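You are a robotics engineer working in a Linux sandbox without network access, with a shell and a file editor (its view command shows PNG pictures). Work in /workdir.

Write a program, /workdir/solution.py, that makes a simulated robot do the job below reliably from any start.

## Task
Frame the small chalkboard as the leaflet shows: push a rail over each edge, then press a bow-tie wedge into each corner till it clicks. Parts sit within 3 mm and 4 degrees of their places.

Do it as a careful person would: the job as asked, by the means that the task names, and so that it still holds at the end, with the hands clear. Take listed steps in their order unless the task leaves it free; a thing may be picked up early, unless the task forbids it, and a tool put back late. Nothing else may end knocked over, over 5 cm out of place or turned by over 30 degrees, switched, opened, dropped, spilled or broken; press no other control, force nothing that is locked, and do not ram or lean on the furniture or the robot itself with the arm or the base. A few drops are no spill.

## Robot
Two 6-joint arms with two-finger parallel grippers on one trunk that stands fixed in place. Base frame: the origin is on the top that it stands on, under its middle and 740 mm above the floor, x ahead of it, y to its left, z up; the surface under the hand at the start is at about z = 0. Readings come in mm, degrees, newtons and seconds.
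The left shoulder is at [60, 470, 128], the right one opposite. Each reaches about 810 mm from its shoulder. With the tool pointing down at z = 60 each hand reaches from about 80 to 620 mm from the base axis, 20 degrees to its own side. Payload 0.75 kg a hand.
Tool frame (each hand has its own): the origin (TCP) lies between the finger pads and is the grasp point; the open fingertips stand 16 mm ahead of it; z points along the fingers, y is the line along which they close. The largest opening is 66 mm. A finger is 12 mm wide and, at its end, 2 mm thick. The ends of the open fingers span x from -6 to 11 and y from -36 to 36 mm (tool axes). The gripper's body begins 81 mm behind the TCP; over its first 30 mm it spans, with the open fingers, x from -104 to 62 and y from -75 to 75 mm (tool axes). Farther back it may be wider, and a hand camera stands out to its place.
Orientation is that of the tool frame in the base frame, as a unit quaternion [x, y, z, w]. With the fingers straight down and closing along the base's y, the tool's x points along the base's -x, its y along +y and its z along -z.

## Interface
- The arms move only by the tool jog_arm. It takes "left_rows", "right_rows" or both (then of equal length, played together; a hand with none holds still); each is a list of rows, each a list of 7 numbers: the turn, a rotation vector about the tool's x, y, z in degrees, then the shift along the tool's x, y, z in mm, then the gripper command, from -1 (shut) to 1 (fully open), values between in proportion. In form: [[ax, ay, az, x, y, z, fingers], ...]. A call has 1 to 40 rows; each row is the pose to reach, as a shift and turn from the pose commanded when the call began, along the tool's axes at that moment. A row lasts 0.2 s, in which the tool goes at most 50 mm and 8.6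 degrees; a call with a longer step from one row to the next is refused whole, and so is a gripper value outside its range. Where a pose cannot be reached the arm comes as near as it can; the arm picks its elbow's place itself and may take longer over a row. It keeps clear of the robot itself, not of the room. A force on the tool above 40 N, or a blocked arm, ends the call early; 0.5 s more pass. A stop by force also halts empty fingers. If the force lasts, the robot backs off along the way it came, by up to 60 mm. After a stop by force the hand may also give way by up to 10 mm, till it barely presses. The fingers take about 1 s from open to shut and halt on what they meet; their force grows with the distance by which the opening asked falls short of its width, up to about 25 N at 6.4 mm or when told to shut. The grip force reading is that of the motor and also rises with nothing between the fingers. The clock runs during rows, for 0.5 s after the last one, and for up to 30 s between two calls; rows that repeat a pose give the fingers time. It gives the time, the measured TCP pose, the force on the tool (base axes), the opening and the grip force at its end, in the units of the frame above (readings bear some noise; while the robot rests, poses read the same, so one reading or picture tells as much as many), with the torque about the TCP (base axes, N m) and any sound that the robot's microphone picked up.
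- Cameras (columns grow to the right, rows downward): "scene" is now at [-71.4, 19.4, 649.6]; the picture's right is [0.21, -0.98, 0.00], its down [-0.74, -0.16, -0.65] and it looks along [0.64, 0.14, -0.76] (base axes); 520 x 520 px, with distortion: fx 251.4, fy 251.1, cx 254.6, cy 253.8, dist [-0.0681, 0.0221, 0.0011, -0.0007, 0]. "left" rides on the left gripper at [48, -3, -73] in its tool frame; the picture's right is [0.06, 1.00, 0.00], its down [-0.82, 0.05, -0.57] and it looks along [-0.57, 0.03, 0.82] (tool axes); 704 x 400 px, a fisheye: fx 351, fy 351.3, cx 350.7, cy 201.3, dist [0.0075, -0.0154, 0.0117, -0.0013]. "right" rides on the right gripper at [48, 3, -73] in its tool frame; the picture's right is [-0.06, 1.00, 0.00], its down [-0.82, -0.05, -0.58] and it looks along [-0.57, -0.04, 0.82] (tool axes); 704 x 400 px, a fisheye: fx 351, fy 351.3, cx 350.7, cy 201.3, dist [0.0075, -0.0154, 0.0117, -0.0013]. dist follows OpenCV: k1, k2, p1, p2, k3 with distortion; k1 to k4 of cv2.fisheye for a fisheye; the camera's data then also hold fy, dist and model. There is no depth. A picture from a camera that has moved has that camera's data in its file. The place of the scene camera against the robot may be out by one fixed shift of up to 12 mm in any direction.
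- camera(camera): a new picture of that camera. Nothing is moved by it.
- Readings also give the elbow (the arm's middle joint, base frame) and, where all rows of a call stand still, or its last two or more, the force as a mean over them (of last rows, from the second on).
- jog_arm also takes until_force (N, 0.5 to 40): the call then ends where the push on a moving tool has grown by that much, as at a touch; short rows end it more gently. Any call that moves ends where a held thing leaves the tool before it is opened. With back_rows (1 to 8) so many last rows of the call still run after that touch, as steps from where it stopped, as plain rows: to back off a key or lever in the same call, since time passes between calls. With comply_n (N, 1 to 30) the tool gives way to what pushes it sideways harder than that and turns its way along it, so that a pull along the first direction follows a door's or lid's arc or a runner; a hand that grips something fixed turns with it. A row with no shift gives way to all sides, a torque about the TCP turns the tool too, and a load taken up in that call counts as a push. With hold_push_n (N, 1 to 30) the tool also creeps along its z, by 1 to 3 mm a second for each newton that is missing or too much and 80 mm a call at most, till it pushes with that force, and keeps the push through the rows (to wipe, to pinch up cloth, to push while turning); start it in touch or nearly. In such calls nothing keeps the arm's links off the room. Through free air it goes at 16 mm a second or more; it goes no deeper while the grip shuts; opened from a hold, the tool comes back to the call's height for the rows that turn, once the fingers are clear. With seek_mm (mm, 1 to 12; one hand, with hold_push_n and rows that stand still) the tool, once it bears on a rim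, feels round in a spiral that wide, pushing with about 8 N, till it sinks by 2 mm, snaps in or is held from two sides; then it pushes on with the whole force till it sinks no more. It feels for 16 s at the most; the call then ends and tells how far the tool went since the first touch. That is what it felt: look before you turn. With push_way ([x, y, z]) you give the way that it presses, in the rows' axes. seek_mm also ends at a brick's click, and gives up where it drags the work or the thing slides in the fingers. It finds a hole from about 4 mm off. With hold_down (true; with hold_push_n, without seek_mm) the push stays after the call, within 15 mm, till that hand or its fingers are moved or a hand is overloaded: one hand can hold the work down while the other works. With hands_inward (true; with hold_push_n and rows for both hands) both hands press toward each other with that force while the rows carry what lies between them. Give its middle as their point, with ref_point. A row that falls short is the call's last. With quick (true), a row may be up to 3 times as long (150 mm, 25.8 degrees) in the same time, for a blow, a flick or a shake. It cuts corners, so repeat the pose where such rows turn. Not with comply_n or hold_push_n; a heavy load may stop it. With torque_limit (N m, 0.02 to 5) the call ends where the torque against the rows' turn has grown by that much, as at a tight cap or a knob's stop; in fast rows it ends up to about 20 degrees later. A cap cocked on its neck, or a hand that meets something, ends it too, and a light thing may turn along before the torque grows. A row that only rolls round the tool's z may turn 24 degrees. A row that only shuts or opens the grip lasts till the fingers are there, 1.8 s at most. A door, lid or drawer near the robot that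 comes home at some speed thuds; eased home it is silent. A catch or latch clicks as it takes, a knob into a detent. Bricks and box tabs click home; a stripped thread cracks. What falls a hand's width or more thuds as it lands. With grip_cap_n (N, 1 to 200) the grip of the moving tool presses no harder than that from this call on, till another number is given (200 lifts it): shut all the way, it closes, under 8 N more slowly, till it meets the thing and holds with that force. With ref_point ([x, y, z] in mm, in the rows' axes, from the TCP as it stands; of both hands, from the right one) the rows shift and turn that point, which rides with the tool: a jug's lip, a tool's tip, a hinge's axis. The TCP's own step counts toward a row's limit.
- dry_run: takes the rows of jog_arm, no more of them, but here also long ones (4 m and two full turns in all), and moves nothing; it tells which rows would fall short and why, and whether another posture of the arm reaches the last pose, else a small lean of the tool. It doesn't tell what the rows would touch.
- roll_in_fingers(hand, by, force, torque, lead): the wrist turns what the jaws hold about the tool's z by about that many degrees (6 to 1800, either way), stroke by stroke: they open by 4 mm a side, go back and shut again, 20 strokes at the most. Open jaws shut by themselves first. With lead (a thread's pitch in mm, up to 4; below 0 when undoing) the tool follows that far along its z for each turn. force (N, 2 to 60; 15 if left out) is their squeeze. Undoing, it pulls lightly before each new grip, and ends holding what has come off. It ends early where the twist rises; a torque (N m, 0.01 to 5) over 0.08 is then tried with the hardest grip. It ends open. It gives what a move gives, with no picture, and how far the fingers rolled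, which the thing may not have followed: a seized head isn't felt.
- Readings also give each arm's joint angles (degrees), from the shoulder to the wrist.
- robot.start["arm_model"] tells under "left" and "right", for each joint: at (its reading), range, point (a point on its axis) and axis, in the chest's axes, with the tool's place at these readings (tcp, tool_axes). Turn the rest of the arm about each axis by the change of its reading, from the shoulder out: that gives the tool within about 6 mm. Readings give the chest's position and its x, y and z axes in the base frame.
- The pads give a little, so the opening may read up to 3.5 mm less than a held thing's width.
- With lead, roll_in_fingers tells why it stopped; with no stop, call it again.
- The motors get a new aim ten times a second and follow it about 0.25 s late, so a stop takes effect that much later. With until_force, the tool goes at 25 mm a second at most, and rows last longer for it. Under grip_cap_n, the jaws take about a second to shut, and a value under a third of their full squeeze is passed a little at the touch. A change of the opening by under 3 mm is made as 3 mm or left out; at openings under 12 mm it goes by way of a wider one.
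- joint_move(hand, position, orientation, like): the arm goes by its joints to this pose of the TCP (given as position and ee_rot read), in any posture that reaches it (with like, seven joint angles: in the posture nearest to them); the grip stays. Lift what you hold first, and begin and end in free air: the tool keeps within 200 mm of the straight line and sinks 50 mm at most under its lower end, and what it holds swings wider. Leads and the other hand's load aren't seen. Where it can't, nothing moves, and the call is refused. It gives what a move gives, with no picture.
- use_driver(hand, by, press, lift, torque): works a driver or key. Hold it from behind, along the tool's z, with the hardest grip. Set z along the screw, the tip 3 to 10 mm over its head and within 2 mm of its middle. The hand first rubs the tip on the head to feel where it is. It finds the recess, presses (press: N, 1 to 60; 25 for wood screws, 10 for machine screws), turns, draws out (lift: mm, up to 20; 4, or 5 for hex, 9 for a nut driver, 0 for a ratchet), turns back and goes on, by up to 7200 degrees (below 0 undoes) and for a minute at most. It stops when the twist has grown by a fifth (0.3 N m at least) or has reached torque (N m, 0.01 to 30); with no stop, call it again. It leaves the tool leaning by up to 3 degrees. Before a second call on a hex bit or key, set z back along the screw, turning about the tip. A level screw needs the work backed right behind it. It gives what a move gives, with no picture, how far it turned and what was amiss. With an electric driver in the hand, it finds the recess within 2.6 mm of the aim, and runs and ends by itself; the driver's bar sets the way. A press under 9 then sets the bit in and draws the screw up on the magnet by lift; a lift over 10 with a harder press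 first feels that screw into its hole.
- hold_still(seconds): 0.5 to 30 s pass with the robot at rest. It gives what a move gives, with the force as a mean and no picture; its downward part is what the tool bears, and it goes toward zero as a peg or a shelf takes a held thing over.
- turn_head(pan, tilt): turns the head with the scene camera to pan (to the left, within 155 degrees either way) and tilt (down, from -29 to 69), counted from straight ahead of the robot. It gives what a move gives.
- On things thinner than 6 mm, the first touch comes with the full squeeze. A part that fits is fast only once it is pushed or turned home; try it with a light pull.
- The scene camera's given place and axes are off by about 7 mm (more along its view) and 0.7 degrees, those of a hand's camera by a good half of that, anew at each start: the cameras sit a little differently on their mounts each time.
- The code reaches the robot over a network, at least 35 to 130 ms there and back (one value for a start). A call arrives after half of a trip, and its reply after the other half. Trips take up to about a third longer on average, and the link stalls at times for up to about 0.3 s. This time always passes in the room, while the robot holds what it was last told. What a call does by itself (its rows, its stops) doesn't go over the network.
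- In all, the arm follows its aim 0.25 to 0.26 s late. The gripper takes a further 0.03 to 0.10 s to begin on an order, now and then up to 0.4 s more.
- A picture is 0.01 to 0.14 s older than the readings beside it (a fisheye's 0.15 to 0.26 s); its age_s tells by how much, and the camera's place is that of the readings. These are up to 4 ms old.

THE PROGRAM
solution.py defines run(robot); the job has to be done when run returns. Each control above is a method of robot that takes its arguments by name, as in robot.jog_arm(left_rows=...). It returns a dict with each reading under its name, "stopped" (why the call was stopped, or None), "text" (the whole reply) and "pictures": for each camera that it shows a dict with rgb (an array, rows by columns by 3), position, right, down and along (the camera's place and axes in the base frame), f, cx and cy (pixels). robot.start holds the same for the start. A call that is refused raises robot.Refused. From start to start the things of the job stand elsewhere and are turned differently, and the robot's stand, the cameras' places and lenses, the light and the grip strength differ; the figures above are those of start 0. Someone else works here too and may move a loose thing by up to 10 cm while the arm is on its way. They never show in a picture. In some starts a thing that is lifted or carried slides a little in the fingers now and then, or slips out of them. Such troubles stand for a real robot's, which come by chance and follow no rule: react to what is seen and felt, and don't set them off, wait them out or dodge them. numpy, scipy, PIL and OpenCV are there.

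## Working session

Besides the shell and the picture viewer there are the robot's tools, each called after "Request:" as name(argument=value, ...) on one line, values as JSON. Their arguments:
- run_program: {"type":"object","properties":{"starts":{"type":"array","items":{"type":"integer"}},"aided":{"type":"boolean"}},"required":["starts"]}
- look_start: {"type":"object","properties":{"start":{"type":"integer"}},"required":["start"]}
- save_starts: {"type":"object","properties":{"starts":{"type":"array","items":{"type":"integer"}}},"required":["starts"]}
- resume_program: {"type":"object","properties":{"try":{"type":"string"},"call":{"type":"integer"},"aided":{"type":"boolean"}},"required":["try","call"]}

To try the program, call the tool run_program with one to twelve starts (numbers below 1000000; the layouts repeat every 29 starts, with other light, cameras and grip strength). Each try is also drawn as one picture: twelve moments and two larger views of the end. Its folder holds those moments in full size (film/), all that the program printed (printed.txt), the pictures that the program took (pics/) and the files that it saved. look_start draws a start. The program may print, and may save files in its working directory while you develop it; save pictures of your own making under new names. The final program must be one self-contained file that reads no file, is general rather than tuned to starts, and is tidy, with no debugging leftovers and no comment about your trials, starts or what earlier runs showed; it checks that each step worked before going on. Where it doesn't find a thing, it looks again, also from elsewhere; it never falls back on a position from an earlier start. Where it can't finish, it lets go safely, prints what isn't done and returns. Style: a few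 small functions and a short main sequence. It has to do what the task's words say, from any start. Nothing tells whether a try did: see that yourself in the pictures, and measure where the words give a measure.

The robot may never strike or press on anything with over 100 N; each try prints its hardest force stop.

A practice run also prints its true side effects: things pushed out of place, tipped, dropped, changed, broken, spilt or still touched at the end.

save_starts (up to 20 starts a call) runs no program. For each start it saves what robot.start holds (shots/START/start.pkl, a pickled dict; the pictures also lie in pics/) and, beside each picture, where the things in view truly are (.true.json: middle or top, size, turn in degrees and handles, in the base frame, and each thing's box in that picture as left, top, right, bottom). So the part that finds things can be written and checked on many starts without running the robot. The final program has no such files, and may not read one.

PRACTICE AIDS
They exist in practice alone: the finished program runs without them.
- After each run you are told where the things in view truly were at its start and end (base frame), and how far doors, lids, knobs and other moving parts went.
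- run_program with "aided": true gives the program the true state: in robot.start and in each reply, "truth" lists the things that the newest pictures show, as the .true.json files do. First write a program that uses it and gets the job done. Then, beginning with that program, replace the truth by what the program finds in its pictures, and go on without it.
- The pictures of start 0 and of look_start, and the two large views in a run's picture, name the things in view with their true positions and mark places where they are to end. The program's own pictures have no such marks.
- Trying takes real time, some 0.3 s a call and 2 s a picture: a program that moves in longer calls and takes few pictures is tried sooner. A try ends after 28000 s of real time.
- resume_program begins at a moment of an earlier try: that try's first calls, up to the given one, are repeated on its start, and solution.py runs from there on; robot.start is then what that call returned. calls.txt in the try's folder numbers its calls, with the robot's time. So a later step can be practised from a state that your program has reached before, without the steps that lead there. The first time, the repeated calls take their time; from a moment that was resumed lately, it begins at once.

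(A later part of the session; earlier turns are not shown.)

```bash
cd /workdir; cat src/c_pictures.py src/d_world.py
```

```text
# ---------------------------------------------------------------- pictures

def above(value, limit, softness):
    return 0.5 + 0.5 * np.tanh((value - limit) / (2 * softness))


def sample(image, uv):
    uv = uv.astype(np.float32)
    return cv2.remap(image, uv[..., 0], uv[..., 1], cv2.INTER_LINEAR, borderValue=np.nan)


class Picture:
    """A picture with its lens and a map (0 to 1) for each material."""

    def __init__(self, data):
        self.data = data
        self.R = np.array([data['right'], data['down'], data['along']], float).T
        self.R = Rotation.from_matrix(self.R).as_matrix()
        self.p = np.array(data['position'], float)
        self.rgb = cv2.GaussianBlur(data['rgb'].astype(np.float32), (0, 0), 0.7) + 4
        r, g, b = np.log(self.rgb).transpose(2, 0, 1)
        green = (r - g < -0.08) & (b < g) & (g > 3.8)
        if green.sum() < 500:
            green[:] = True
        red, blue, light = (v - np.median(v[green]) for v in (r - g, b - g, g))
        brown = above(red, 0.25, 0.035)
        self.maps = {
            'light': light,
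            'mat': above(-red, -0.09, 0.02),
            'dark': above(-light, 0.3, 0.06),
            'brown': brown,
            'wood': brown * above(-blue, 0.17, 0.03),
            'walnut': above(red - blue, 0.17, 0.03) * above(blue, -0.22, 0.03) * above(-light, 0.25, 0.07),
            'slate': above(red, 0.08, 0.02) * above(blue, 0.03, 0.03) * above(-light, 0.25, 0.06)}

    def pixels(self, X):
        """Pixels of points given in the camera's frame."""
        d, k = self.data, self.data['dist']
        x, y, z = np.moveaxis(X, -1, 0)
        if d['model'] == 'fisheye':
            r = np.hypot(x, y) + 1e-9
            t = np.arctan2(r, z)
            gain = t * np.polyval([*k[::-1], 1], t * t) / r
            u, v = x * gain, y * gain
        else:
            x, y = x / np.maximum(z, 1), y / np.maximum(z, 1)
            r2 = x * x + y * y
            gain = np.polyval([k[4], k[1], k[0], 1], r2)
            u = x * gain + 2 * k[2] * x * y + k[3] * (r2 + 2 * x * x)
            v = y * gain + 2 * k[3] * x * y + k[2] * (r2 + 2 * y * y)
        return np.stack([u * d['f'] + d['cx'], v * d['fy'] + d['cy']], -1)

    def hide(self, points, margin):
        """Marks the hull of points (camera's frame) as not seen."""
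        hull = cv2.convexHull(np.int32(np.round(self.pixels(points))))
        for image in self.maps.values():
            cv2.fillConvexPoly(image, hull, np.nan)
            cv2.polylines(image, [hull], True, np.nan, 2 * margin)

    def from_above(self, material, grid, z):
        """A material's map over a grid of places at height z; NaN where it is not seen."""
        points = np.dstack([grid, np.full(grid.shape[:2], z)])
        return sample(self.maps[material], self.pixels((points - self.p) @ self.R))

    def edges(self, shape, R, t, others, reach):
        """Finds the contour of a shape at (R, t), among others, within reach pixels.

        Gives the points found, their pixels and normals, and the points that could have been seen."""
        X = shape.points @ R.T + t
        i = shape.outline(-R.T @ t) & (~shape.is_rim | (reach <= 6))
        for other, M, origin in others:
            # An edge does not show in front of a thing of its own colour either.
            depth = np.where(shape.is_rim | (other is not shape), 1, 3)[:, None]
            i &= ~other.hides((X * depth - origin) @ M, -origin @ M)
        i = np.flatnonzero(i)
        if not len(i):
            return i, np.zeros((0, 2)), np.zeros((0, 2)), i
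        X = X[i]
        uv = self.pixels(X)
        normal = (self.pixels(X + 0.1 * shape.along[i] @ R.T) - uv)[:, ::-1] * [1, -1]
        outward = self.pixels(X + 0.1 * (shape.face + shape.next_face)[i] @ R.T) - uv
        normal *= (np.sign((normal * outward).sum(1)) / (norm(normal) + 1e-9))[:, None]
        s = np.arange(-reach - 3, reach + 3.1, 0.5)
        lines = uv[:, None] + normal[:, None] * s[:, None]
        profile = np.where(shape.is_rim[i, None], 2 * sample(self.maps['light'], lines),
                           sample(self.maps[shape.material], lines))
        drop = -7.5 * gaussian_filter1d(profile, 2.5, order=1, mode='nearest', truncate=2.4)
        in_view = i[np.isfinite(drop[:, len(s) // 2])]
        drop = np.nan_to_num(drop)
        rows, columns = np.arange(len(uv)), np.arange(len(s))
        k = np.argmax(drop * np.exp(-0.5 * (s / reach)**2) * (abs(s) <= reach), 1)
        colours = np.nan_to_num(sample(self.rgb, lines))
        slope = norm(gaussian_filter1d(colours, 1.2, axis=1, order=1, mode='nearest'))
        peak = np.argmax(slope * (abs(columns - k[:, None]) <= 3), 1).clip(1, len(s) - 2)
        a, b, c = (slope[rows, peak + step] for step in (-1, 0, 1))
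        found = (drop[rows, k] > 0.3) & (b >= a) & (b >= c)
        offset = s[peak] + 0.25 * (a - c) / np.minimum(a - 2 * b + c, -1e-6)
        return i[found], (uv + normal * offset[:, None])[found], normal[found], in_view


def fit(picture, placed, x0, cov, reach, count=1):
    """Refines the estimate (x0, cov) till the first count of the things placed(x) match the picture.

    A thing is (shape, R, t). Gives the new estimate, the share of their contours that fits, and for
    the first thing that share among its lengthwise edges or among its other ones, whichever is less."""
    x0, prior = np.append(x0, 0.0), np.linalg.inv(block_diag(cov, 0.25))
    x = x0.copy()
    for reach in [r for r in (36, 24, 16, 10, 6, 4, 3, 2) if r <= reach]:
        things = placed(x[:-1])
        edges = [picture.edges(*things[k], things[:k] + things[k + 1:], reach) for k in range(count)]

        def misses(x):
            return [((picture.pixels(shape.points[i] @ R.T + t) - uv) * normal).sum(1) + x[-1]
                    for (shape, R, t), (i, uv, normal, _) in zip(placed(x[:-1]), edges)]

        miss = np.concatenate(misses(x))
        J = np.array([np.concatenate(misses(x + step)) - miss for step in 0.01 * np.eye(len(x))]).T / 0.01
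        scale, start = max(0.5, reach / 6), x
        for _ in range(8):
            weighted = J.T / (1 + ((miss + J @ (x - start)) / scale)**2) / max(1.25, scale)**2
            information = prior + weighted @ J
            x = start + np.linalg.solve(information, prior @ (x0 - start) - weighted @ miss)
    fitting, in_view = [e[0][abs(miss) < 1.2] for miss, e in zip(misses(x), edges)], [e[3] for e in edges]
    lengthwise = abs(things[0][0].along[:, 0]) > 0.9
    share = sum(map(len, fitting)) / max(sum(map(len, in_view)), 20)
    least = min(kind[fitting[0]].sum() / max(kind[in_view[0]].sum(), 8) for kind in (lengthwise, ~lengthwise))
    return x[:-1], np.linalg.inv(information)[:-1, :-1], share, least


def grid_around(centre, radius, cell):
    steps = np.arange(-(radius // cell), radius // cell + 1) * cell
    return np.stack(np.meshgrid(centre[0] + steps, centre[1] + steps), -1)


def stencil(shape, yaw, cell, grow=0.0):
    """Top view of a shape, grown by some mm, as a small map."""
    half = int((norm(np.array(shape.footprint)).max() + 14) / cell)
    image = np.zeros((8 * half + 4, 8 * half + 4), np.float32)
    corners = np.int32((np.array(shape.footprint) @ rz(yaw)[:2, :2].T * 4 / cell + 4 * half + 1.5) * 16)
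    cv2.fillPoly(image, [corners], 1, shift=4)
    if grow:
        cv2.polylines(image, [corners], True, 1, int(8 * grow / cell), shift=4)
    return cv2.resize(image, None, fx=0.25, fy=0.25, interpolation=cv2.INTER_AREA)


def search(picture, shape, centre, radius, others=(), yaws=None, cell=2.0):
    """Yields (score, pose) of a shape's matches within radius of centre, the best first."""
    material, heights, period, step = {BOARD: ('slate', [10], 90, 3), RAIL: ('brown', [1, 11, 20], 360, 3),
                                       WEDGE: ('walnut', [3, 12], 180, 12)}[shape]
    grid = grid_around(centre, radius + norm(np.array(shape.footprint)).max() + 14, cell)
    solid = np.min([picture.from_above(material, grid, z) for z in heights], 0)
    bare = np.max([picture.from_above('mat', grid, z) for z in heights], 0) if shape is WEDGE else 1 - solid
    solid, bare = np.nan_to_num(solid - 0.5), np.nan_to_num(bare - 0.5)
    best, best_yaw = np.full(solid.shape, -1.0), np.zeros(solid.shape)
    for yaw in np.arange(*(yaws or (0, period)), step):
        inside = stencil(shape, yaw, cell)
        ring = stencil(shape, yaw, cell, 9) - inside
        score = cv2.filter2D(solid, -1, inside / inside.sum()) + cv2.filter2D(bare, -1, ring / ring.sum())
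        best_yaw[score > best] = yaw
        best = np.maximum(best, score)
    best[norm(grid - centre[:2]) > radius] = -1
    for part in others:
        best[covered(grid, part.shape, part.pose, 6)] = -1
    while True:
        at = np.unravel_index(best.argmax(), best.shape)
        pose = np.append(grid[at], best_yaw[at])
        yield best[at], pose
        best[covered(grid, shape, pose, 16)] = -1


def covered(points, shape, pose, margin):
    """Which of the points (x, y) lie within a margin of the box round a shape."""
    local = (points[..., :2] - pose[:2]) @ rz(pose[2])[:2, :2]
    return (abs(local) <= np.max(np.abs(shape.footprint), 0) + margin).all(-1)


# ---------------------------------------------------------------- what is known

class World:
    """One joint estimate of the robot's errors and of the parts' poses, and what else stands about."""

    def __init__(self, robot):
        self.robot, self.x, self.cov = robot, np.zeros(0), np.zeros((0, 0))
        self.left, self.right, self.head = Arm(self, 'left'), Arm(self, 'right'), Head(self)
        self.board, self.parts, self.rails, self.wedges = None, [], {}, {}
        self.room = None

    def add(self, sigmas):
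        self.x = np.append(self.x, np.zeros(len(sigmas)))
        self.cov = block_diag(self.cov, np.diag(np.square(sigmas)))
        return slice(len(self.x) - len(sigmas), len(self.x))

    def frame(self):
        return [self.board, *self.rails.values()]

    def loose(self, shape=None):
        placed = self.frame() + list(self.wedges.values())
        return [part for part in self.parts if part not in placed and shape in (None, part.shape)]

    def others(self, part):
        return [other for other in self.parts if other is not part]

    def allow_shift(self, sigma):
        for part in self.frame():
            part.put(part.pose, sigma)

    def home(self, edge, out=0.0):
        """The pose of the rail of an edge, or that many mm short of it."""
        return shifted(shifted(self.board.pose, 0, 0, edge), 0, -92 - out)

    def pockets(self, corner):
        """The wedge's pose in the corner after an edge, by each of the two rails that meet there."""
        return (shifted(self.rails[corner].pose, 90, 2, 45),
                shifted(self.rails[(corner + 90) % 360].pose, -90, 2, -45))

    def socket(self, corner):
        one, other = self.pockets(corner)
        return shifted(one, *relative(other, one) / 2)


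class Part:
    """A thing that lies flat at height z, with its pose (x, y, yaw) kept in the world's estimate."""

    def __init__(self, world, shape, pose):
        self.world, self.shape, self.slot, self.z = world, shape, world.add(np.zeros(3)), 0.0
        self.put(pose, 6)

    @property
    def pose(self):
        return self.world.x[self.slot].copy()

    def put(self, pose, sigma):
        """The part may have moved: it is now about at pose."""
        world = self.world
        world.x[self.slot] = pose
        world.cov[self.slot, self.slot] += np.diag([1, 1, 9 if self.shape is WEDGE else 0.5]) * sigma**2
        if self not in world.parts:
            world.parts.append(self)

    def points(self, pose=None):
        pose = self.pose if pose is None else pose
        return self.shape.points @ rz(pose[2]).T + on_mat(pose, self.z)

    def distance(self, points):
        return self.shape.distance((points - on_mat(self.pose, self.z)) @ rz(self.pose[2]))


class Room:
    """The free space round all that is neither mat nor part, from one picture of the head camera."""
    CELL, LEVEL = 5.0, 10.0

    def __init__(self, picture, parts):
        self.grid = grid_around((340, 130), 700, self.CELL)
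        levels = np.arange(0, 300, self.LEVEL)
        standing = np.ones(self.grid.shape[:2], bool)
        for part in parts:
            standing &= ~covered(self.grid, part.shape, part.pose, 12)
        height = np.zeros(standing.shape)
        for z in levels:
            standing &= picture.from_above('mat', self.grid, z) < 0.2
            height += self.LEVEL * standing
        height[height < 25] = 0
        # The tall things are leaflets, which lean back from their foot.
        behind_foot = np.zeros(height.shape)
        for k in range(1, height.shape[1]):
            behind_foot[:, k] = (behind_foot[:, k - 1] + self.CELL) * (height[:, k] > 0)
        height = np.where(height > 200, np.minimum(height, 2 * behind_foot), height)
        self.free = self.CELL * np.array([distance_transform_edt(height <= z) - distance_transform_edt(height > z)
                                          for z in levels - self.LEVEL * (levels > 0)], np.float32)

    def clearance(self, points):
        """Level distance from each point to the nearest obstacle of its height."""
        cells = (points - on_mat(self.grid[0, 0])) / [self.CELL, self.CELL, self.LEVEL]
        return map_coordinates(self.free, np.moveaxis(cells, -1, 0)[[2, 1, 0]], order=1, mode='nearest')


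class Eye:
    """A camera whose errors are part of the world's estimate."""
    load = None

    def measure(self, picture, reach, part=None):
        """Fits the frame, and a part if one is given, to a picture; tells whether they are really there."""
        world, n = self.world, len(self.world.x)
        parts = list(dict.fromkeys([part or world.board] + world.frame()))
        everything = list(dict.fromkeys(parts + world.parts))
        in_hand = [self.load.seen()] if self.load else []

        def placed(x):
            p, R = self.camera(x)
            p, R = p + x[n:n + 3], turn(x[n + 3:]) @ R
            return [(part.shape, R.T @ rz(x[part.slot][2]), R.T @ (on_mat(x[part.slot], part.z) - p))
                    for part in everything] + in_hand

        jitter = np.diag(np.square([0.3] * 3 + [0.1] * 3))
        x, cov, share, least = fit(picture, placed, np.append(world.x, np.zeros(6)),
                                   block_diag(world.cov, jitter), reach, len(parts))
        good = least > 0.45 if part else share > 0.5
        if good:
            world.x, world.cov = x[:n].copy(), cov[:n, :n]
        return good


class Head(Eye):
    def __init__(self, world):
        self.world, self.slot = world, world.add([9.0] * 3 + [0.7] * 3)
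        self.pan = world.robot.start['head pan, tilt'][0]

    def picture(self, pan=0, tilt=55):
        self.world.robot.turn_head(pan=self.pan + pan, tilt=tilt)
        picture = Picture(self.world.robot.camera(camera='scene')['pictures']['scene'])
        self.stated = picture.p, picture.R
        picture.p, picture.R = self.camera()
        return picture

    def camera(self, x=None):
        errors = (self.world.x if x is None else x)[self.slot]
        return self.stated[0] + errors[:3], self.stated[1] @ turn(errors[3:])
```

```bash
cd /workdir; cat src/e_arm.py src/f_finding.py
```

```text
# ---------------------------------------------------------------- arms

def short_steps(poses):
    """The poses after the first, with more put in where a step is too long for one row."""
    for (p0, R0), (p1, R1) in zip(poses, poses[1:]):
        spin = rotvec(R1 @ R0.T)
        n = int(max(norm(p1 - p0) / 48, norm(spin) / 8.3)) + 1
        yield from ((p0 + (p1 - p0) * k, turn(spin * k) @ R0) for k in np.arange(1, n + 1) / n)


class Arm(Eye):
    """An arm with its camera. Poses are true ones: the readings plus the calibrated errors."""

    def __init__(self, world, name):
        self.world, self.robot, self.name = world, world.robot, name
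        self.side = 1 if name == 'left' else -1
        # Errors of the six joints, of the shoulder's place, and of the camera's place and axes.
        self.slot = world.add([2.5] * 6 + [3.0] * 2 + [3.0, 3.0, 7.0] + [0.5] * 3)
        self.grip, self.trim, self.calibrated = 1.0, np.zeros((2, 6)), False
        self.read(self.robot.start)
        self.command = self.reading
        picture = Picture(self.robot.start['pictures'][name])
        p, R = self.reading
        self.mount = np.array([47.6, -2.9 * self.side, -73.1]), R.T @ picture.R

    def read(self, reply):
        self.reply = reply
        self.reading = (np.array(reply[self.name + '_position'], float),
                        Rotation.from_quat(reply[self.name + '_ee_rot']).as_matrix())
        self.q = inverse(self.side, *self.reading)
        self.width = reply[self.name + '_gripper_width']
        self.force = np.array(reply[self.name + '_ft_force'], float)

    def pose_at(self, q, x=None):
        errors = (self.world.x if x is None else x)[self.slot]
        p, R = forward(self.side, q + errors[:6])
        return p + on_mat(errors[6:]), R

    def pose(self, x=None):
        return self.pose_at(self.q, x)

    def joints(self, p, R):
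        """The joint readings at which the tool is truly at this pose."""
        errors = self.world.x[self.slot]
        return inverse(self.side, p - on_mat(errors[6:]), R) - errors[:6]

    def camera_in_hand(self, x=None):
        errors = (self.world.x if x is None else x)[self.slot]
        t, M = self.mount
        return t + M @ errors[8:11], M @ turn(errors[11:])

    def camera(self, x=None):
        (p, R), (t, M) = self.pose(x), self.camera_in_hand(x)
        return p + R @ t, R @ M

    def picture(self, data=None):
        """A picture from the hand with the fingers masked."""
        picture = Picture(data or self.robot.camera(camera=self.name)['pictures'][self.name])
        picture.p, picture.R = self.camera()
        t, M = self.camera_in_hand()
        for sign in (-1, 1):
            h = self.width / 2
            root = [(x, sign * (h + y), z) for x, y, z in
                    [(18, 27, -30), (22, 60, -42), (10, 150, -50), (-40, 150, -50), (-30, 7, -50), (-20, 9, -70)]]
            picture.hide((np.array(finger_tip(sign, self.width) + root) - t) @ M, 4)
        return picture

    def find_fingers(self, pictures):
        """Calibrates the camera's place on the hand by the open fingertips."""
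        world = self.world
        picture = Picture({**pictures[0], 'rgb': np.max([data['rgb'] for data in pictures], 0)})

        def placed(x):
            t, M = self.camera_in_hand(x)
            return [(FINGERS, M.T, M.T @ (x[-3:] - t))]

        x, cov, share, _ = fit(picture, placed, np.append(world.x, np.zeros(3)),
                               block_diag(world.cov, 0.1 * np.eye(3)), 36)
        if share > 0.4:
            world.x, world.cov = x[:-3], cov[:-3, :-3]
        return share > 0.4

    def friction(self, q):
        """How far each joint rests from its command after rising and after falling angles."""
        lever = (ry(q[1]) @ UPPER_ARM)[0] / FOREARM
        return self.trim + [[-0.12, -0.1 + 0.45 * lever, -0.25, -0.13, -0.28, -0.2],
                            [0.12, max(0.9, 1.55 + 2 * lever), 0.8, 0.13, 0.28, 0.2]]

    def rows(self, poses):
        p0, R0 = self.command
        return [[*rotvec(R0.T @ R).tolist(), *(R0.T @ (p - p0)).tolist(), self.grip] for p, R in poses]

    def send(self, poses, **options):
        """Commands the poses as they are; tells whether the arm went through all of them."""
        poses = list(short_steps([self.command] + poses))
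        for k in range(0, len(poses), 40):
            self.read(self.robot.jog_arm(**{self.name + '_rows': self.rows(poses[k:k + 40])}, **options))
            if self.reply['stopped'] or 'out of reach' in self.reply['text']:
                self.command = self.reading
                return False
            self.command = poses[k:k + 40][-1]
        return True

    def path(self, goals, step):
        """Joint readings along straight lines through the goals (p, R)."""
        p0, q0, path = self.pose()[0], self.q, []
        for p, R in goals:
            q1 = self.joints(p, R)
            n = int(max(norm(p - p0) / step, abs(q1 - q0).max() * 5 / step)) + 1
            path += [self.joints(p0 + (p - p0) * k, self.pose_at(q0 + (q1 - q0) * k)[1])
                     for k in np.arange(1, n + 1) / n]
            p0, q0 = p, q1
        return path

    def move(self, *goals, step=25.0, **options):
        """Goes through the goals with each joint's friction allowed for."""
        last, lag, poses = self.q, self.q - inverse(self.side, *self.command), []
        for q in self.path(goals, step):
            moves = abs(q - last) > 0.12
            lag = np.where(moves, np.where(q > last, *self.friction(q)), lag)
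            last = np.where(moves, q, last)
            poses.append(forward(self.side, q - lag))
        return self.send(poses + poses[-1:], **options)

    def settle(self, p, R, within, run_up=12 * UP):
        """Runs up to a pose in free air, each time from the same side, till the friction there is learned."""
        goal = self.joints(p, R)
        run = goal - self.joints(p + run_up, R)
        run = np.where(run < -0.05, -1, 1) * np.maximum(abs(run), 0.6)
        for _ in range(5):
            if not self.move(self.pose_at(goal - run), (p, R), step=6):
                break
            self.trim = np.clip(self.trim + (self.q - goal) * [run > 0, run < 0], -1, 1)
            if norm(self.pose()[0] - p) < within:
                break
        if norm(self.pose()[0] - p) > within + 1.5:
            raise Trouble(f'the {self.name} hand did not settle')

    def open_to(self, width):
        self.grip = float(width / 33 - 1)
        self.send([self.command] * 4)

    def effort(self, p, R):
        """How awkward a pose is: inf out of reach, high near obstacles and near the arm's limits."""
        q = self.joints(p, R)
        if not (q[1] < 67 and 35 < q[2] < 173 and 12 < q[4] < 122 and abs(q[3]) < 85 and abs(q[5]) < 170):
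            return np.inf
        points = np.vstack([HAND_POINTS, self.load.points()]) if self.load else HAND_POINTS
        points = p + points @ R.T
        crowding = np.maximum(0, 18 - self.world.room.clearance(points))
        too_low = np.maximum(0, 36 - points[:len(HAND_POINTS), 2][HAND_POINTS[:, 2] < -50])
        return (crowding**2).sum() / 18 + too_low.sum() + 0.3 * max(0, 50 - q[2])

    def can_reach(self, p, R):
        """Asks the robot whether the arm would stay clear of itself at a pose."""
        rows = self.rows([forward(self.side, q) for q in self.path([(p, R)], 400)])
        return f'row {len(rows)}' not in self.robot.dry_run(**{self.name + '_rows': rows})['text']

    def travel(self, p, R):
        """Goes to a pose in free air, by way of open space where the hand or its load needs room to turn."""
        p0, R0 = self.pose()
        open_space = np.array([250.0, 200.0 * self.side, max(p0[2], p[2])])
        routes = [[(p0 + k * (open_space - p0), R0), (p + j * (open_space - p), R), (p, R)]
                  for k in (0, 0.3, 0.7) for j in (0, 0.3, 0.7)]

        def cost(route):
            poses = [self.pose_at(q) for q in self.path(route, 70)]
            return max(min(self.effort(*pose), 999) for pose in poses) + 0.3 * len(poses)

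        self.move(*min(routes, key=cost))
        if norm(self.pose()[0] - p) > 20:
            raise Trouble(f'the {self.name} arm did not get where it was to go')

    def park(self):
        p, R = self.pose()
        goal = np.array([250.0, 480.0, 290.0] if self.side > 0 else [240.0, -380.0, 260.0])
        if norm(p - goal) > 30:
            drawn_back = p - 0.1 * on_mat(p - SHOULDER * [1, self.side, 1])
            self.move((on_mat(p, max(p[2], 55)), R), (on_mat(drawn_back, max(p[2], 170)), R), (goal, DOWN))


# ---------------------------------------------------------------- finding the parts

def tool_axes(yaw, lean):
    """Fingers down and leaning away from the camera's side, which faces the direction yaw."""
    return rz(yaw) @ ry(-lean) @ DOWN


def view(arm, target, yaw, lean, distance):
    """A picture of a point from some distance, or None if the arm cannot get there."""
    R = tool_axes(yaw, lean)
    p = target - R @ (distance * ry(-22) @ UP + arm.mount[0])
    if arm.effort(p, R) < 10 and arm.can_reach(p, R):
        arm.travel(p, R)
        return arm.picture()


def facing(arm, point):
    return bearing(point[:2] - (SHOULDER * [1, arm.side, 1])[:2])


def calibrate(arm):
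    """Finds the arm's errors from its fingertips and from several views of the board."""
    world, good = arm.world, 0
    arm.open_to(66)
    if not arm.find_fingers([world.robot.start['pictures'][arm.name], arm.picture().data]):
        raise Trouble(f'the {arm.name} camera does not show the fingers')
    if arm is world.left:
        views = [(0, 0, 270), (-50, 0, 230), (-110, 0, 230), (-160, 0, 240), (-60, 15, 230), (50, -10, 230)]
    else:
        ahead = facing(arm, world.board.pose)
        views = [(ahead, 30, 380), (ahead - 28, 25, 330), (ahead + 28, 25, 330), (ahead, 10, 300)]
    for yaw, lean, distance in views:
        picture = view(arm, on_mat(world.board.pose, 10), yaw, lean, distance)
        good += bool(picture and arm.measure(picture, 36 if good < 2 else 16))
    if good < 2:
        raise Trouble(f'the {arm.name} camera does not find the board')
    arm.calibrated = True


def use(arm):
    """Gets an arm ready for work, with the other one out of its way."""
    (arm.world.right if arm is arm.world.left else arm.world.left).park()
    if not arm.calibrated:
        calibrate(arm)
    return arm


def find_board(world):
    world.right.park()
    world.left.park()
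    for pan, tilt in HEAD_VIEWS:
        picture = world.head.picture(pan, tilt)
        score, pose = next(search(picture, BOARD, np.array([330, 150]), 400, cell=3))
        if score > 0.55:
            world.board = Part(world, BOARD, [*pose[:2], wrap(pose[2], 90)])
            world.head.measure(picture, 4)
            world.room = Room(picture, [world.board])
            use(world.left)
            return
    raise Trouble('the board was not found')


def pictures_of_mat(world):
    """Pictures from the head and then, for as long as more are asked for, from the hands."""
    for pan, tilt in HEAD_VIEWS:
        yield world.head.picture(pan, tilt)
    for arm, x, y in [(world.left, 350, 100), (world.left, 450, 400), (world.left, 250, 350), (world.left, 320, 600),
                      (world.left, 170, 100), (world.right, 250, -180), (world.right, 470, -170)]:
        target = np.array([x, y, 0.0])
        yield view(use(arm), target, facing(arm, target), 0, 300)


def survey(world):
    """Finds all the loose parts anew."""
    world.right.park()
    world.left.park()
    earlier = world.loose()
    world.parts = [part for part in world.parts if part not in earlier]
    for k, picture in enumerate(filter(None, pictures_of_mat(world))):
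        for shape, least in (RAIL, 0.55), (WEDGE, 0.15):
            missing = 4 - sum(part.shape is shape for part in world.parts)
            matches = search(picture, shape, np.array([330, 170]), 520, world.parts, cell=3)
            for _, pose in itertools.islice(itertools.takewhile(lambda m: m[0] > least, matches), missing):
                same = [part for part in earlier if part.shape is shape and norm((part.pose - pose)[:2]) < 8]
                if same:
                    world.parts.append(same[0])
                else:
                    Part(world, shape, pose)
        if k == 0:
            world.room = Room(picture, world.parts)
        if len(world.parts) == 9:
            return
    raise Trouble('not all parts were found')


def look(arm, part):
    """Measures a part from close by; tells whether it lies as it was thought to."""
    world, picture, before = arm.world, arm.picture(), part.pose
    if not arm.measure(picture, 10, part):
        spin = 12 if part.shape is RAIL else 90
        _, pose = next(search(picture, part.shape, before, 24, world.others(part),
                              (before[2] - spin, before[2] + spin + 1), 1.5))
        for along in (0, -10, 10):
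            part.put(shifted(pose, along, 0), 3)
            if arm.measure(picture, 10, part):
                break
        else:
            part.put(before, 3)
            raise Trouble('a part is not where it was')
    return norm((part.pose - before)[:2]) < 8 and abs(wrap(part.pose[2] - before[2])) < 12
```

```bash
cd /workdir; cat src/g_handling.py src/h_job.py src/i_main.py
```

```text
# ---------------------------------------------------------------- handling a part

def holds(yaws, height):
    """Tool poses in a part's frame with the fingertips at a height, and how little each is liked."""
    for yaw, lean in itertools.product(yaws, (0, 10, -10, 20, -20, 30, -30)):
        M = tool_axes(yaw, lean)
        pad = UP * (height - 3 * M[2, 2] + 5 * abs(M[2, 0]))
        yield (pad - M @ (TIP - 3 * UP), M), 0.2 * abs(lean)


HOLDS = {RAIL: list(holds((0, 180), 5)), WEDGE: list(holds((90, 270), 6))}
WIDTH = {RAIL: 36, WEDGE: 28}
OPENING = {RAIL: 43, WEDGE: 38}


def tool_pose(pose, hold, z):
    """Where the tool is when it holds a part whose underside is at height z."""
    return on_mat(pose, z) + rz(pose[2]) @ hold[0], rz(pose[2]) @ hold[1]


def hover(p, R):
    return p + 15 * UP - 35 * R[:, 2], R


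class Load:
    """A part between the fingers."""

    def __init__(self, arm, part, z):
        self.arm, self.part, self.origin = arm, part, (part.pose, z)
        p, R = arm.pose()
        self.R, self.t = R.T @ rz(part.pose[2]), R.T @ (on_mat(part.pose, z) - p)

    def height(self):
        p, R = self.arm.pose()
        return (p + R @ self.t)[2]

    def hold(self):
        return -self.R.T @ self.t, self.R.T

    def pose(self):
        p, R = self.arm.pose()
        return np.append((p + R @ self.t)[:2], bearing((R @ self.R)[:, 0]))

    def points(self):
        return self.part.shape.points[::12] @ self.R.T + self.t

    def slid(self, x):
        return turn(x[3:]) @ self.R, TIP + turn(x[3:]) @ (self.t - TIP) + x[:3]

    def seen(self, x=np.zeros(6)):
        (R, t), (eye, M) = self.slid(x), self.arm.camera_in_hand()
        return self.part.shape, M.T @ R, M.T @ (t - eye)

    def measure(self, picture):
        """Finds how the part sits in the fingers now."""
        sigmas = [1, 0.4, 1.5, 1, 2 if self.part.shape is RAIL else 4, 1]
        x, _, share, _ = fit(picture, lambda x: [self.seen(x)], np.zeros(6), np.diag(np.square(sigmas)), 16)
        if share < 0.25 or self.arm.width < WIDTH[self.part.shape] - 5:
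            raise Trouble('a part slipped in the fingers')
        self.R, self.t = self.slid(x)


def strains(arm, part, pose, z):
    """For each hold, how awkward it is with the part at this pose."""
    fingers = np.array([(x, sign * (OPENING[part.shape] / 2 + y), z) for x in (-4, 12) for sign in (-1, 1)
                        for y, z in ((2, 17), (5, 10), (10, 0))])
    near = [other for other in arm.world.loose() if other is not part and other.distance(on_mat(pose)) < 50]
    costs = []
    for hold, _ in HOLDS[part.shape]:
        p, R = tool_pose(pose, hold, z)
        cost = arm.effort(p, R)
        if cost < np.inf:
            cost = max(cost, arm.effort(*hover(p, R)))
            cost += sum(4 * max(0, 3 - other.distance(p + fingers @ R.T).min()) for other in near)
        costs.append(cost)
    return np.array(costs)


def ways(arm, part, goals, z, raised=0.0):
    """(cost, arm, hold, goal) of each way to take a part to one of the goals at height z."""
    taking = strains(arm, part, part.pose, part.z + raised)
    return [(cost + dislike, arm, hold, goal) for goal in goals if taking.min() < np.inf
            for cost, (hold, dislike) in zip(taking + strains(arm, part, goal, z + raised), HOLDS[part.shape])]


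def free_spots(world, part):
    """Poses on the mat, clear of the frame and of all else, those between the two arms first."""
    places = grid_around((230, 20), 480, 32).reshape(-1, 2)
    for place in sorted(places[places[:, 0] > 100], key=lambda place: norm(place - [210, 0])):
        for yaw in range(0, 360, 45 if part.shape is RAIL else 30):
            pose = np.append(place, yaw)
            points = part.points(pose)[::6] * [1, 1, 0] + 8 * UP
            if (not covered(points, BOARD, world.board.pose, 72).any() and world.room.clearance(points).min() > 30
                    and all(other.distance(points).min() > 25 for other in world.others(part))):
                yield pose


def detours(world, part, goals, z):
    """Ways to a free spot from which the left hand can take a part on to the goals."""
    left, found = world.left, []
    later = np.array([dislike for _, dislike in HOLDS[part.shape]])
    later = later + np.min([strains(left, part, goal, z) for goal in goals] or [0], 0)
    for spot in itertools.islice(free_spots(world, part), 150):
        onward = min(later + strains(left, part, spot, 0))
        if onward < min(later) + 8:
            found += [(cost + onward + 12, *way) for arm in (left, world.right)
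                      for cost, *way in ways(arm, part, [spot], 0)]
        if found and min(way[0] for way in found) < min(later) + 16:
            break
    return found


def easiest(options, part, z, raised=0.0):
    """The arm, hold and goal of the cheapest way that keeps the robot clear of itself."""
    for cost, arm, hold, goal in sorted(options, key=lambda way: way[0])[:60]:
        if (cost < 150 and use(arm).can_reach(*tool_pose(part.pose, hold, part.z + raised))
                and arm.can_reach(*tool_pose(goal, hold, z + raised))):
            return arm, hold, goal
    raise Trouble('a part is out of reach')


def go_over(arm, part, hold):
    """Brings the open hand over a part; tells whether that lies as it was thought to."""
    use(arm).travel(*hover(*tool_pose(part.pose, hold, part.z)))
    arm.open_to(OPENING[part.shape])
    return look(arm, part)


def grasp(arm, part, hold, raised=0.0):
    p, R = tool_pose(part.pose, hold, part.z + raised)
    arm.settle(p + UP * (21 - raised), R, within=1)
    arm.move((p, R), step=5, until_force=18)
    if norm(arm.pose()[0] - p) > 3:
        raise Trouble('the fingers met something beside a part')
    arm.open_to(0)
    if abs(arm.width - WIDTH[part.shape] + 1) > 3:
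        raise Trouble('the fingers missed a part')


def lift(arm):
    p, R = arm.pose()
    arm.move((p + 15 * UP, R), hover(p, R), step=10)


def carry(arm, goal, z):
    """Brings what the hand holds over a goal and sees how it sits in the fingers."""
    arm.travel(*hover(*tool_pose(goal, arm.load.hold(), z)))
    picture = arm.picture()
    arm.load.measure(picture)
    return picture


def release(arm, z=0.0):
    """Opens the fingers and takes the hand up."""
    part = arm.load.part
    part.put(arm.load.pose(), 1.5)
    arm.open_to(WIDTH[part.shape] + 4)
    part.z, arm.load = z, None
    arm.world.allow_shift(0.7)
    lift(arm)


def set_down(arm, goal):
    hold = arm.load.hold()
    p, R = tool_pose(goal, hold, -1)
    arm.settle(p + 27 * UP, R, within=1)
    arm.move((p, R), step=5, until_force=18)
    if arm.load.height() > 5:
        raise Trouble('something is in the way of a part')
    release(arm)


def fetch(world, part, goals, z, arms):
    """Picks a part up for one of the goals, first moving it to a free spot if need be.

    Gives the arm and the goal. Without goals the part is only moved out of the way."""
    for _ in range(8):
        options = [way for arm in arms for way in ways(arm, part, goals, z)]
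        if min([way[0] for way in options] + [99]) > 14:
            options += detours(world, part, goals, z)
        arm, hold, goal = easiest(options, part, z)
        if not go_over(arm, part, hold):
            continue
        grasp(arm, part, hold)
        arm.load = Load(arm, part, part.z)
        world.parts.remove(part)
        lift(arm)
        arm.load.measure(arm.picture())
        if any(goal is final for final in goals):
            return arm, goal
        carry(arm, goal, 0)
        set_down(arm, goal)
        look(arm, part)
        if not goals:
            return None
    raise Trouble('a part could not be picked up')


# ---------------------------------------------------------------- the job

EDGES = (270, 0, 90, 180)
HEAD_VIEWS = [(0, 55), (25, 55), (-25, 55), (0, 42)]
STANDOFF = 14
OVER_BOARD = 7.5
SOCKET_FLOOR = 12


def off_home(world, edge):
    return norm(relative(world.rails[edge].pose, world.home(edge)) * [1, 1, 1.6])


def slide_home(world, edge):
    """Grips a rail above the board's level and pushes it over its edge."""
    rail = world.rails[edge]
    arm, hold, _ = easiest(ways(world.left, rail, [world.home(edge)], 0, OVER_BOARD), rail, 0, OVER_BOARD)
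    go_over(arm, rail, hold)
    grasp(arm, rail, hold, OVER_BOARD)
    load = Load(arm, rail, 0)
    for _ in range(5):
        rail.put(load.pose(), 0.7)
        arm.measure(arm.picture(), 6, rail)
        load = Load(arm, rail, load.height())
        if off_home(world, edge) < 0.35:
            break
        if relative(rail.pose, world.home(edge))[1] < -4:
            arm.move(tool_pose(world.home(edge, 2), load.hold(), -0.5), step=2, until_force=20)
        else:
            arm.move(tool_pose(world.home(edge), load.hold(), 0.3), step=1)
    rail.put(load.pose(), 0.7)
    world.allow_shift(0.5)
    arm.open_to(OPENING[RAIL])
    lift(arm)
    look(arm, rail)
    if off_home(world, edge) > 2:
        raise Trouble('a rail did not go over its edge')


def fit_rail(world, edge):
    if edge not in world.rails:
        survey(world)
        place = world.home(edge, STANDOFF)
        in_the_way = [part for part in world.loose() if covered(part.points(), RAIL, place, 18).any()]
        rail = min(world.loose(RAIL), key=lambda part: (part not in in_the_way, part.pose[1]))
        for part in in_the_way:
            if part is not rail:
                fetch(world, part, [], 0, [])
        arm, _ = fetch(world, rail, [place], 0, [world.left, world.right])
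        arm.measure(carry(arm, place, 0), 6)
        set_down(arm, world.home(edge, STANDOFF))
        look(arm, rail)
        world.rails[edge] = rail
    slide_home(world, edge)


def gap(world, corner):
    return norm(relative(*world.pockets(corner))[:2])


def close_corners(world):
    """Shifts rails till the two halves of each socket meet."""
    for _ in range(7):
        world.allow_shift(0.5)
        for yaw in (-90, 0):
            picture = view(use(world.left), on_mat(world.board.pose, 22), yaw, 0, 230)
            if picture:
                world.left.measure(picture, 6)
        if max(gap(world, corner) for corner in EDGES) < 0.8:
            return
        misses = {edge: relative(shifted(world.rails[edge].pose, 0, 92, -edge), world.board.pose) for edge in EDGES}
        middle = np.mean(list(misses.values()), 0)
        world.board.put(shifted(world.board.pose, *middle), 0)
        slide_home(world, max(EDGES, key=lambda edge: norm((misses[edge] - middle) * [1, 1, 1.6])))
    raise Trouble('the corners of the frame do not close')


def let_go(arm):
    """Puts back what the hand still holds and takes the hand away."""
    if arm.load and arm.width > 8:
        pose, z = arm.load.origin
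        with contextlib.suppress(Trouble):
            lift(arm)
            arm.travel(*hover(*tool_pose(pose, arm.load.hold(), z)))
            set_down(arm, pose)
    arm.load = None
    if arm.width < 40:
        arm.open_to(arm.width + 5)
    arm.park()


def attempt(step, world, *arguments):
    """Does a step; after trouble it lets go, looks round and begins the step again."""
    for tries_left in range(5, -1, -1):
        try:
            return step(world, *arguments)
        except Trouble:
            let_go(world.right)
            let_go(world.left)
            if not tries_left:
                raise
```

```bash
cd /workdir; cat dev/hooks.py dev/mksnap.sh dev/sub.py dev/lib.py dev/v.py dev/e7.py dev/e8.py
```

```text
import pickle, time
np.set_printoptions(precision=2,suppress=True,linewidth=200)
LOG=[];MOV=[];TAG=[''];DEPTH=[0];OUT=open('trace.txt','w');WORLD=[None];NCALL=[0]
def note(*a):
    print(f'{NCALL[0]:3d}','  '*DEPTH[0],*a,file=OUT,flush=True)
_fit=fit
def fit(*a):
    global LAST
    LAST=_fit(*a); return LAST
_picture=Arm.picture
def picture(self,data=None):
    P=_picture(self,data); d=dict(P.data); d['png']=cv2.imencode('.jpg',d.pop('rgb')[...,::-1],[1,97])[1]
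    W=self.world; nm={BOARD:'B',RAIL:'R',WEDGE:'W'}
    LOG.append(dict(arm=self.name,data=d,reply={k:v for k,v in self.reply.items() if k not in('pictures','truth','arm_model')},x=W.x.copy(),cov=np.float32(W.cov),cam=(P.p,P.R),tag=TAG[0],call=NCALL[0],
        parts=[(nm[p.shape],p.slot,p.z) for p in W.parts],load=self.load and (nm[self.load.part.shape],self.load.R,self.load.t),after=[])); return P
Arm.picture=picture
def fmt(v):
    if isinstance(v,Part): return {BOARD:'B',RAIL:'R',WEDGE:'W'}[v.shape]+str(v.pose)
    if isinstance(v,Arm): return v.name
    if isinstance(v,(World,Picture,Head,Load)): return ''
    if isinstance(v,tuple) and len(v)==2 and np.shape(v[1])==(3,3):
        M=v[1]@DOWN; return f'{v[0]}y{bearing(M[:,0]):.0f}l{np.degrees(np.arcsin(M[2,0])):.0f}s{np.degrees(np.arcsin(M[2,1])):.0f}'
    if isinstance(v,(list,tuple)): return '('+' '.join(map(fmt,v[:4]))+')' if len(v)<9 else f'<{len(v)}>'
    if isinstance(v,float): return f'{v:.2f}'
    return str(v)
def traced(name):
    f=globals().get(name)
    if f is None: return
    def g(*a,**k):
        note(name,*map(fmt,a)); DEPTH[0]+=1; old=TAG[0]; TAG[0]=name; t=time.process_time()
        try: r=f(*a,**k)
        except Exception as e:
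            note('!!',name,repr(e)); raise
        finally: DEPTH[0]-=1; TAG[0]=old
        if name in('easiest','look','detours'): note(' ->',fmt(r),'%.1fs'%(time.process_time()-t))
        if name=='survey': note(' ->',*map(fmt,a[0].parts),'%.1fs'%(time.process_time()-t))
        return r
    globals()[name]=g
for n in 'calibrate survey look detours easiest grasp carry release set_down fetch slide_home fit_rail close_corners fit_wedge insert press let_go recover'.split(): traced(n)
_measure=Eye.measure
def measure(self,picture,reach,part=None):
    r=_measure(self,picture,reach,part); W=self.world; parts=[part or W.board]+W.frame()
    note('measure',r,np.array(LAST[2:]),fmt(parts[0]),'jit %.2f %.2f'%(norm(LAST[0][-6:-3]),norm(LAST[0][-3:])),*([W.x[self.slot][:8]] if TAG[0]=='calibrate' else []),
       *([relative(W.rails[e].pose,W.home(e)) for e in W.rails] if TAG[0] in('slide_home','close_corners','insert') or part in W.rails.values() else []))
    if LOG and isinstance(self,Arm):
        LOG[-1]['x1']=LAST[0].copy(); LOG[-1]['parts1']=[({BOARD:'B',RAIL:'R',WEDGE:'W'}[p.shape],p.slot,p.z) for p in dict.fromkeys(parts+W.parts)]
    return r
_move=Arm.move
def move(self,*goals,**k):
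    q0=self.q; c0=inverse(self.side,*self.command); r=_move(self,*goals,**k); p,R=self.pose()
    MOV.append(dict(arm=self.name,q0=q0,c0=c0,goals=[self.joints(*g) for g in goals],q=self.q,cmd=inverse(self.side,*self.command),trim=self.trim.copy(),tag=TAG[0],load=bool(self.load),call=NCALL[0],ok=r,F=self.force))
    if TAG[0] in('grasp','slide_home','set_down','insert','press','fit_wedge') or not r: note('. move',r,'z %.1f'%goals[-1][0][2],'miss',p-goals[-1][0],rotvec(R@goals[-1][1].T),'F',self.force)
    return r
Arm.move=move
Eye.measure=measure
_lm=Load.measure
def lm(self,picture):
    try: return _lm(self,picture)
    finally:
        note('load',np.array(LAST[2:]),LAST[0],'w',self.arm.width); LOG[-1]['load1']=(LOG[-1]['load'][0],self.R,self.t)
Load.measure=lm
def extra(r): return [l for l in r['text'].split('\n') if l and not l.startswith(('left_','right_','chest','head','time_s','left joints','right joints','stops so'))]
class Spy:
    def __init__(s,r): s._r=r; s.start=r.start; s.Refused=r.Refused
    def __getattr__(s,n):
        def g(*a,**k):
            NCALL[0]+=1; r=getattr(s._r,n)(*a,**k)
            if n in('jog_arm','hold_still','joint_move'):
                e=[l for l in extra(r) if True]
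                if e or r['stopped']: note('  #',r['stopped'],e)
            return r
        return g
def truth(robot,names=('rail','board','wedge')):
    r=robot.camera(camera='scene')
    note('truth',[(t['name'][-4:],*map(int,t['centre']),int(t['yaw']),t['tilt']) for t in r.get('truth',[]) if t['name'].endswith(names)])
def snapshot(world,name):
    W=world; keep=W.robot; objs=[W,W.left,W.right]
    for o in objs: o.robot=None
    for A in objs[1:]: A.reply={k:v for k,v in A.reply.items() if k not in('pictures','truth','arm_model')}
    def enc(o):
        if isinstance(o,Shape): return ('shape',{BOARD:'BOARD',RAIL:'RAIL',WEDGE:'WEDGE'}[o])
        if isinstance(o,type) and o.__name__ in('World','Arm','Head','Part','Room','Load'): return ('shape',o.__name__)
    class P(pickle.Pickler):
        def persistent_id(s,o): return enc(o)
    import io,zlib
    free=W.room.free; W.room.free=np.int8(np.clip(free,-100,100).round()); grid=W.room.grid; W.room.grid=grid[:1,:1]
    b=io.BytesIO(); P(b,2).dump((W,NCALL[0])); open(name+'.snap','wb').write(zlib.compress(b.getvalue())); W.room.free=free; W.room.grid=grid
    for o in objs: o.robot=keep
    note('SNAP',name)
def unsnap(robot):
    import io,zlib,base64
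    class U(pickle.Unpickler):
        def persistent_load(s,k): return globals()[k[1]]
    W,NCALL[0]=U(io.BytesIO(zlib.decompress(base64.b64decode(SNAP)))).load(); W.room.free=np.float32(W.room.free)
    for o in (W,W.left,W.right): o.robot=robot
    return W
_run=globals().get('run')
def run(robot):
    try: (globals().get('main') or _run)(Spy(robot))
    finally: pickle.dump(LOG,open('log.pkl','wb')); pickle.dump(MOV,open('mov.pkl','wb')); print('cpu',time.process_time(),'calls',NCALL[0],'pics',len(LOG))
#!/bin/bash
echo "SNAP='$(base64 -w0 $1)'" > /workdir/dev/snap.py
def sub(f,a,b,n=1):
    f='/workdir/'+f; s=open(f).read(); assert s.count(a)==n,(f,a,s.count(a)); open(f,'w').write(s.replace(a,b))
def block(f,first,last,new):
    """replace from 'first' up to (not including) 'last'"""
    f='/workdir/'+f; s=open(f).read(); assert s.count(first)==1,(f,first,s.count(first)); i=s.index(first); j=s.index(last,i+1) if last else len(s); open(f,'w').write(s[:i]+new+s[j:])
import glob,json,pickle,os,sys
for f in sorted(glob.glob('/workdir/src/[a-y]_*.py')): exec(compile(open(f).read(),f,'exec'))
np.set_printoptions(precision=2,suppress=True,linewidth=200)
SH=dict(B=BOARD,R=RAIL,W=WEDGE)
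def load(f):
    j=json.load(open(f[:-4]+'.json')); j['rgb']=cv2.imread(f)[...,::-1].copy(); return j
class FakeRobot:
    def __init__(s,start): s.start=start
def overlay(picture,things,sc=1,gamma=.7,base=None):
    im=np.uint8(255*(picture.data['rgb'][...,::-1]/255.)**gamma) if base is None else cv2.cvtColor(np.uint8(255*np.nan_to_num(picture.maps[base]).clip(0,1)),cv2.COLOR_GRAY2BGR)
    im=cv2.resize(im,None,fx=sc,fy=sc,interpolation=cv2.INTER_CUBIC)
    for k,(shape,R,t) in enumerate(things):
        i=shape.outline(-R.T@t)
        for other,M,o in things[:k]+things[k+1:]: i&=~other.hides((shape.points@R.T+t-o)@M,-o@M)
        for u in picture.pixels(shape.points[i]@R.T+t):
            if np.isfinite(u).all() and abs(u).max()<2000: cv2.circle(im,np.int32(((u+.5)*sc-.5)*16),12,(0,0,255),-1,cv2.LINE_AA,4)
    m=cv2.resize(np.uint8(np.isnan(picture.maps['mat'])),None,fx=sc,fy=sc,interpolation=cv2.INTER_NEAREST); im[m>0,0]=np.minimum(im[m>0,0].astype(int)+70,255)
    return im
def seen(arm,parts,jit=np.zeros(6)):
    p,R=arm.camera(); p,R=p+jit[:3],turn(jit[3:])@R
    return [(a.shape,R.T@rz(a.pose[2]),R.T@(on_mat(a.pose,a.z)-p)) for a in parts]+([arm.load.seen()] if arm.load else [])
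_fit=fit
def fit(*a):
    global LAST
    LAST=_fit(*a); return LAST
def rundir(run): return sorted(glob.glob(f'/workdir/runs/{int(run):03d}_*' if str(run).isdigit() else f'/workdir/runs/{run}'))[0]
def getlog(run):
    L=pickle.load(open(rundir(run)+'/log.pkl','rb'))
    for l in L:
        if 'data' in l: l['data']['rgb']=cv2.imdecode(l['data']['png'],1)[...,::-1].copy()
    return L
def start(n): return pickle.load(open(f'/workdir/shots/{n}/start.pkl','rb'))
def mkpart(W,nm,slot,z):
    p=Part.__new__(Part); p.world,p.shape,p.slot,p.z=W,SH[nm],slot,z; return p
def restore(l,after=False):
    """world, arm and picture as they were at a log entry"""
    W=World(FakeRobot(start(0))); A=getattr(W,l['arm']); A.read(l['reply'])
    P=Picture(l['data']); A.mount=A.mount[0],A.reading[1].T@P.R
    W.x=l['x'].copy(); W.cov=np.float64(l['cov']); parts=l['parts']; ld=l['load']; W.jit=np.zeros(6)
    if after and 'x1' in l: W.x=l['x1'][:-6].copy(); parts=l['parts1']; W.jit=l['x1'][-6:]
    if after and 'load1' in l: ld=l['load1']
    W.parts=[mkpart(W,*p) for p in parts]
    W.board=[p for p in W.parts if p.shape is BOARD][0]
    if ld:
        A.load=Load.__new__(Load); A.load.arm,A.load.part,A.load.R,A.load.t=A,mkpart(W,ld[0],None,0),ld[1],ld[2]
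    return W,A,A.picture(l['data'])
"""v.py run calls... [sc=1] [base=map] [crop=x0,y0,x1,y1] [cols=2] [before]"""
from lib import *
import mont
opt=dict(a.split('=') for a in sys.argv if '=' in a); calls=[int(a) for a in sys.argv[2:] if a.isdigit()]
ims=[]; sc=float(opt.get('sc',1))
for l in getlog(sys.argv[1]):
    if l['call'] in calls:
        W,A,P=restore(l,'before' not in sys.argv)
        for base in opt.get('base','').split(','):
            im=overlay(P,[] if 'raw' in sys.argv else seen(A,W.parts,W.jit),sc,base=base or None)
            if 'crop' in opt:
                x0,y0,x1,y1=[int(int(v)*sc) for v in opt['crop'].split(',')]; im=im[y0:y1,x0:x1].copy()
            cv2.putText(im,f"{l['call']} {l['tag']}",(5,15),0,.5,(0,255,255),1); ims.append(im)
mont.mont(ims,'/workdir/dev/m1.png',int(opt.get('cols',2)))
def main(robot):
    world = World(robot)
    attempt(find_board,world)
    for edge in EDGES:
        attempt(fit_rail,world, edge)
        truth(robot)
    snapshot(world,'rails')
    attempt(close_corners,world)
    truth(robot)
    survey(world); snapshot(world,'closed')
def insert(world,corner,off):
    socket=world.socket(corner); goals=[socket,socket+[0,0,180]]
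    wedge=min(world.loose(WEDGE),key=lambda w:norm(w.pose[:2]-[330,330]))
    arm,goal=fetch(world,wedge,goals,17,[world.left]); flip=goal[2]-socket[2]
    goal=lambda: shifted(world.socket(corner),*off,flip)
    arm.measure(carry(arm,goal(),22),6); note('gap',relative(*world.pockets(corner)))
    arm.settle(*tool_pose(goal(),arm.load.hold(),32),within=.6)
    P=arm.picture(); arm.load.measure(P); arm.measure(P,4); note('gap',relative(*world.pockets(corner)))
    hold=arm.load.hold(); note('hold',fmt(hold))
    arm.settle(*tool_pose(goal(),hold,24.5),within=.3)
    P=arm.picture(); arm.load.measure(P); arm.measure(P,4); note('rel',relative(arm.load.pose(),goal()),arm.load.height())
    for z in (22.5,21,19.5,18,16.5):
        arm.move(tool_pose(goal(),hold,z),step=1)
    arm.picture()
    release(arm,17); world.wedges[corner]=wedge
    arm.picture()
    arm.open_to(0); note('w',arm.width)
    arm.settle(*tool_pose(world.socket(corner)+[0,0,flip],hold,22+14-6+2),within=.5)
    for top in (33,31,29,27,25,23,21,19,17,15):
        ok=arm.move(tool_pose(world.socket(corner)+[0,0,flip],hold,top-6),step=1)
        if not ok or 'click' in arm.reply['text']: break
    arm.picture(); lift(arm); arm.open_to(66); arm.picture(); truth(world.robot)
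def main(robot):
    world=unsnap(robot)
    for A in (world.left,world.right): A.trim*=0
    TAG[0]='insert'
    insert(world,90,(0,0))
    insert(world,180,(0,0))
    survey(world); snapshot(world,'two')
```

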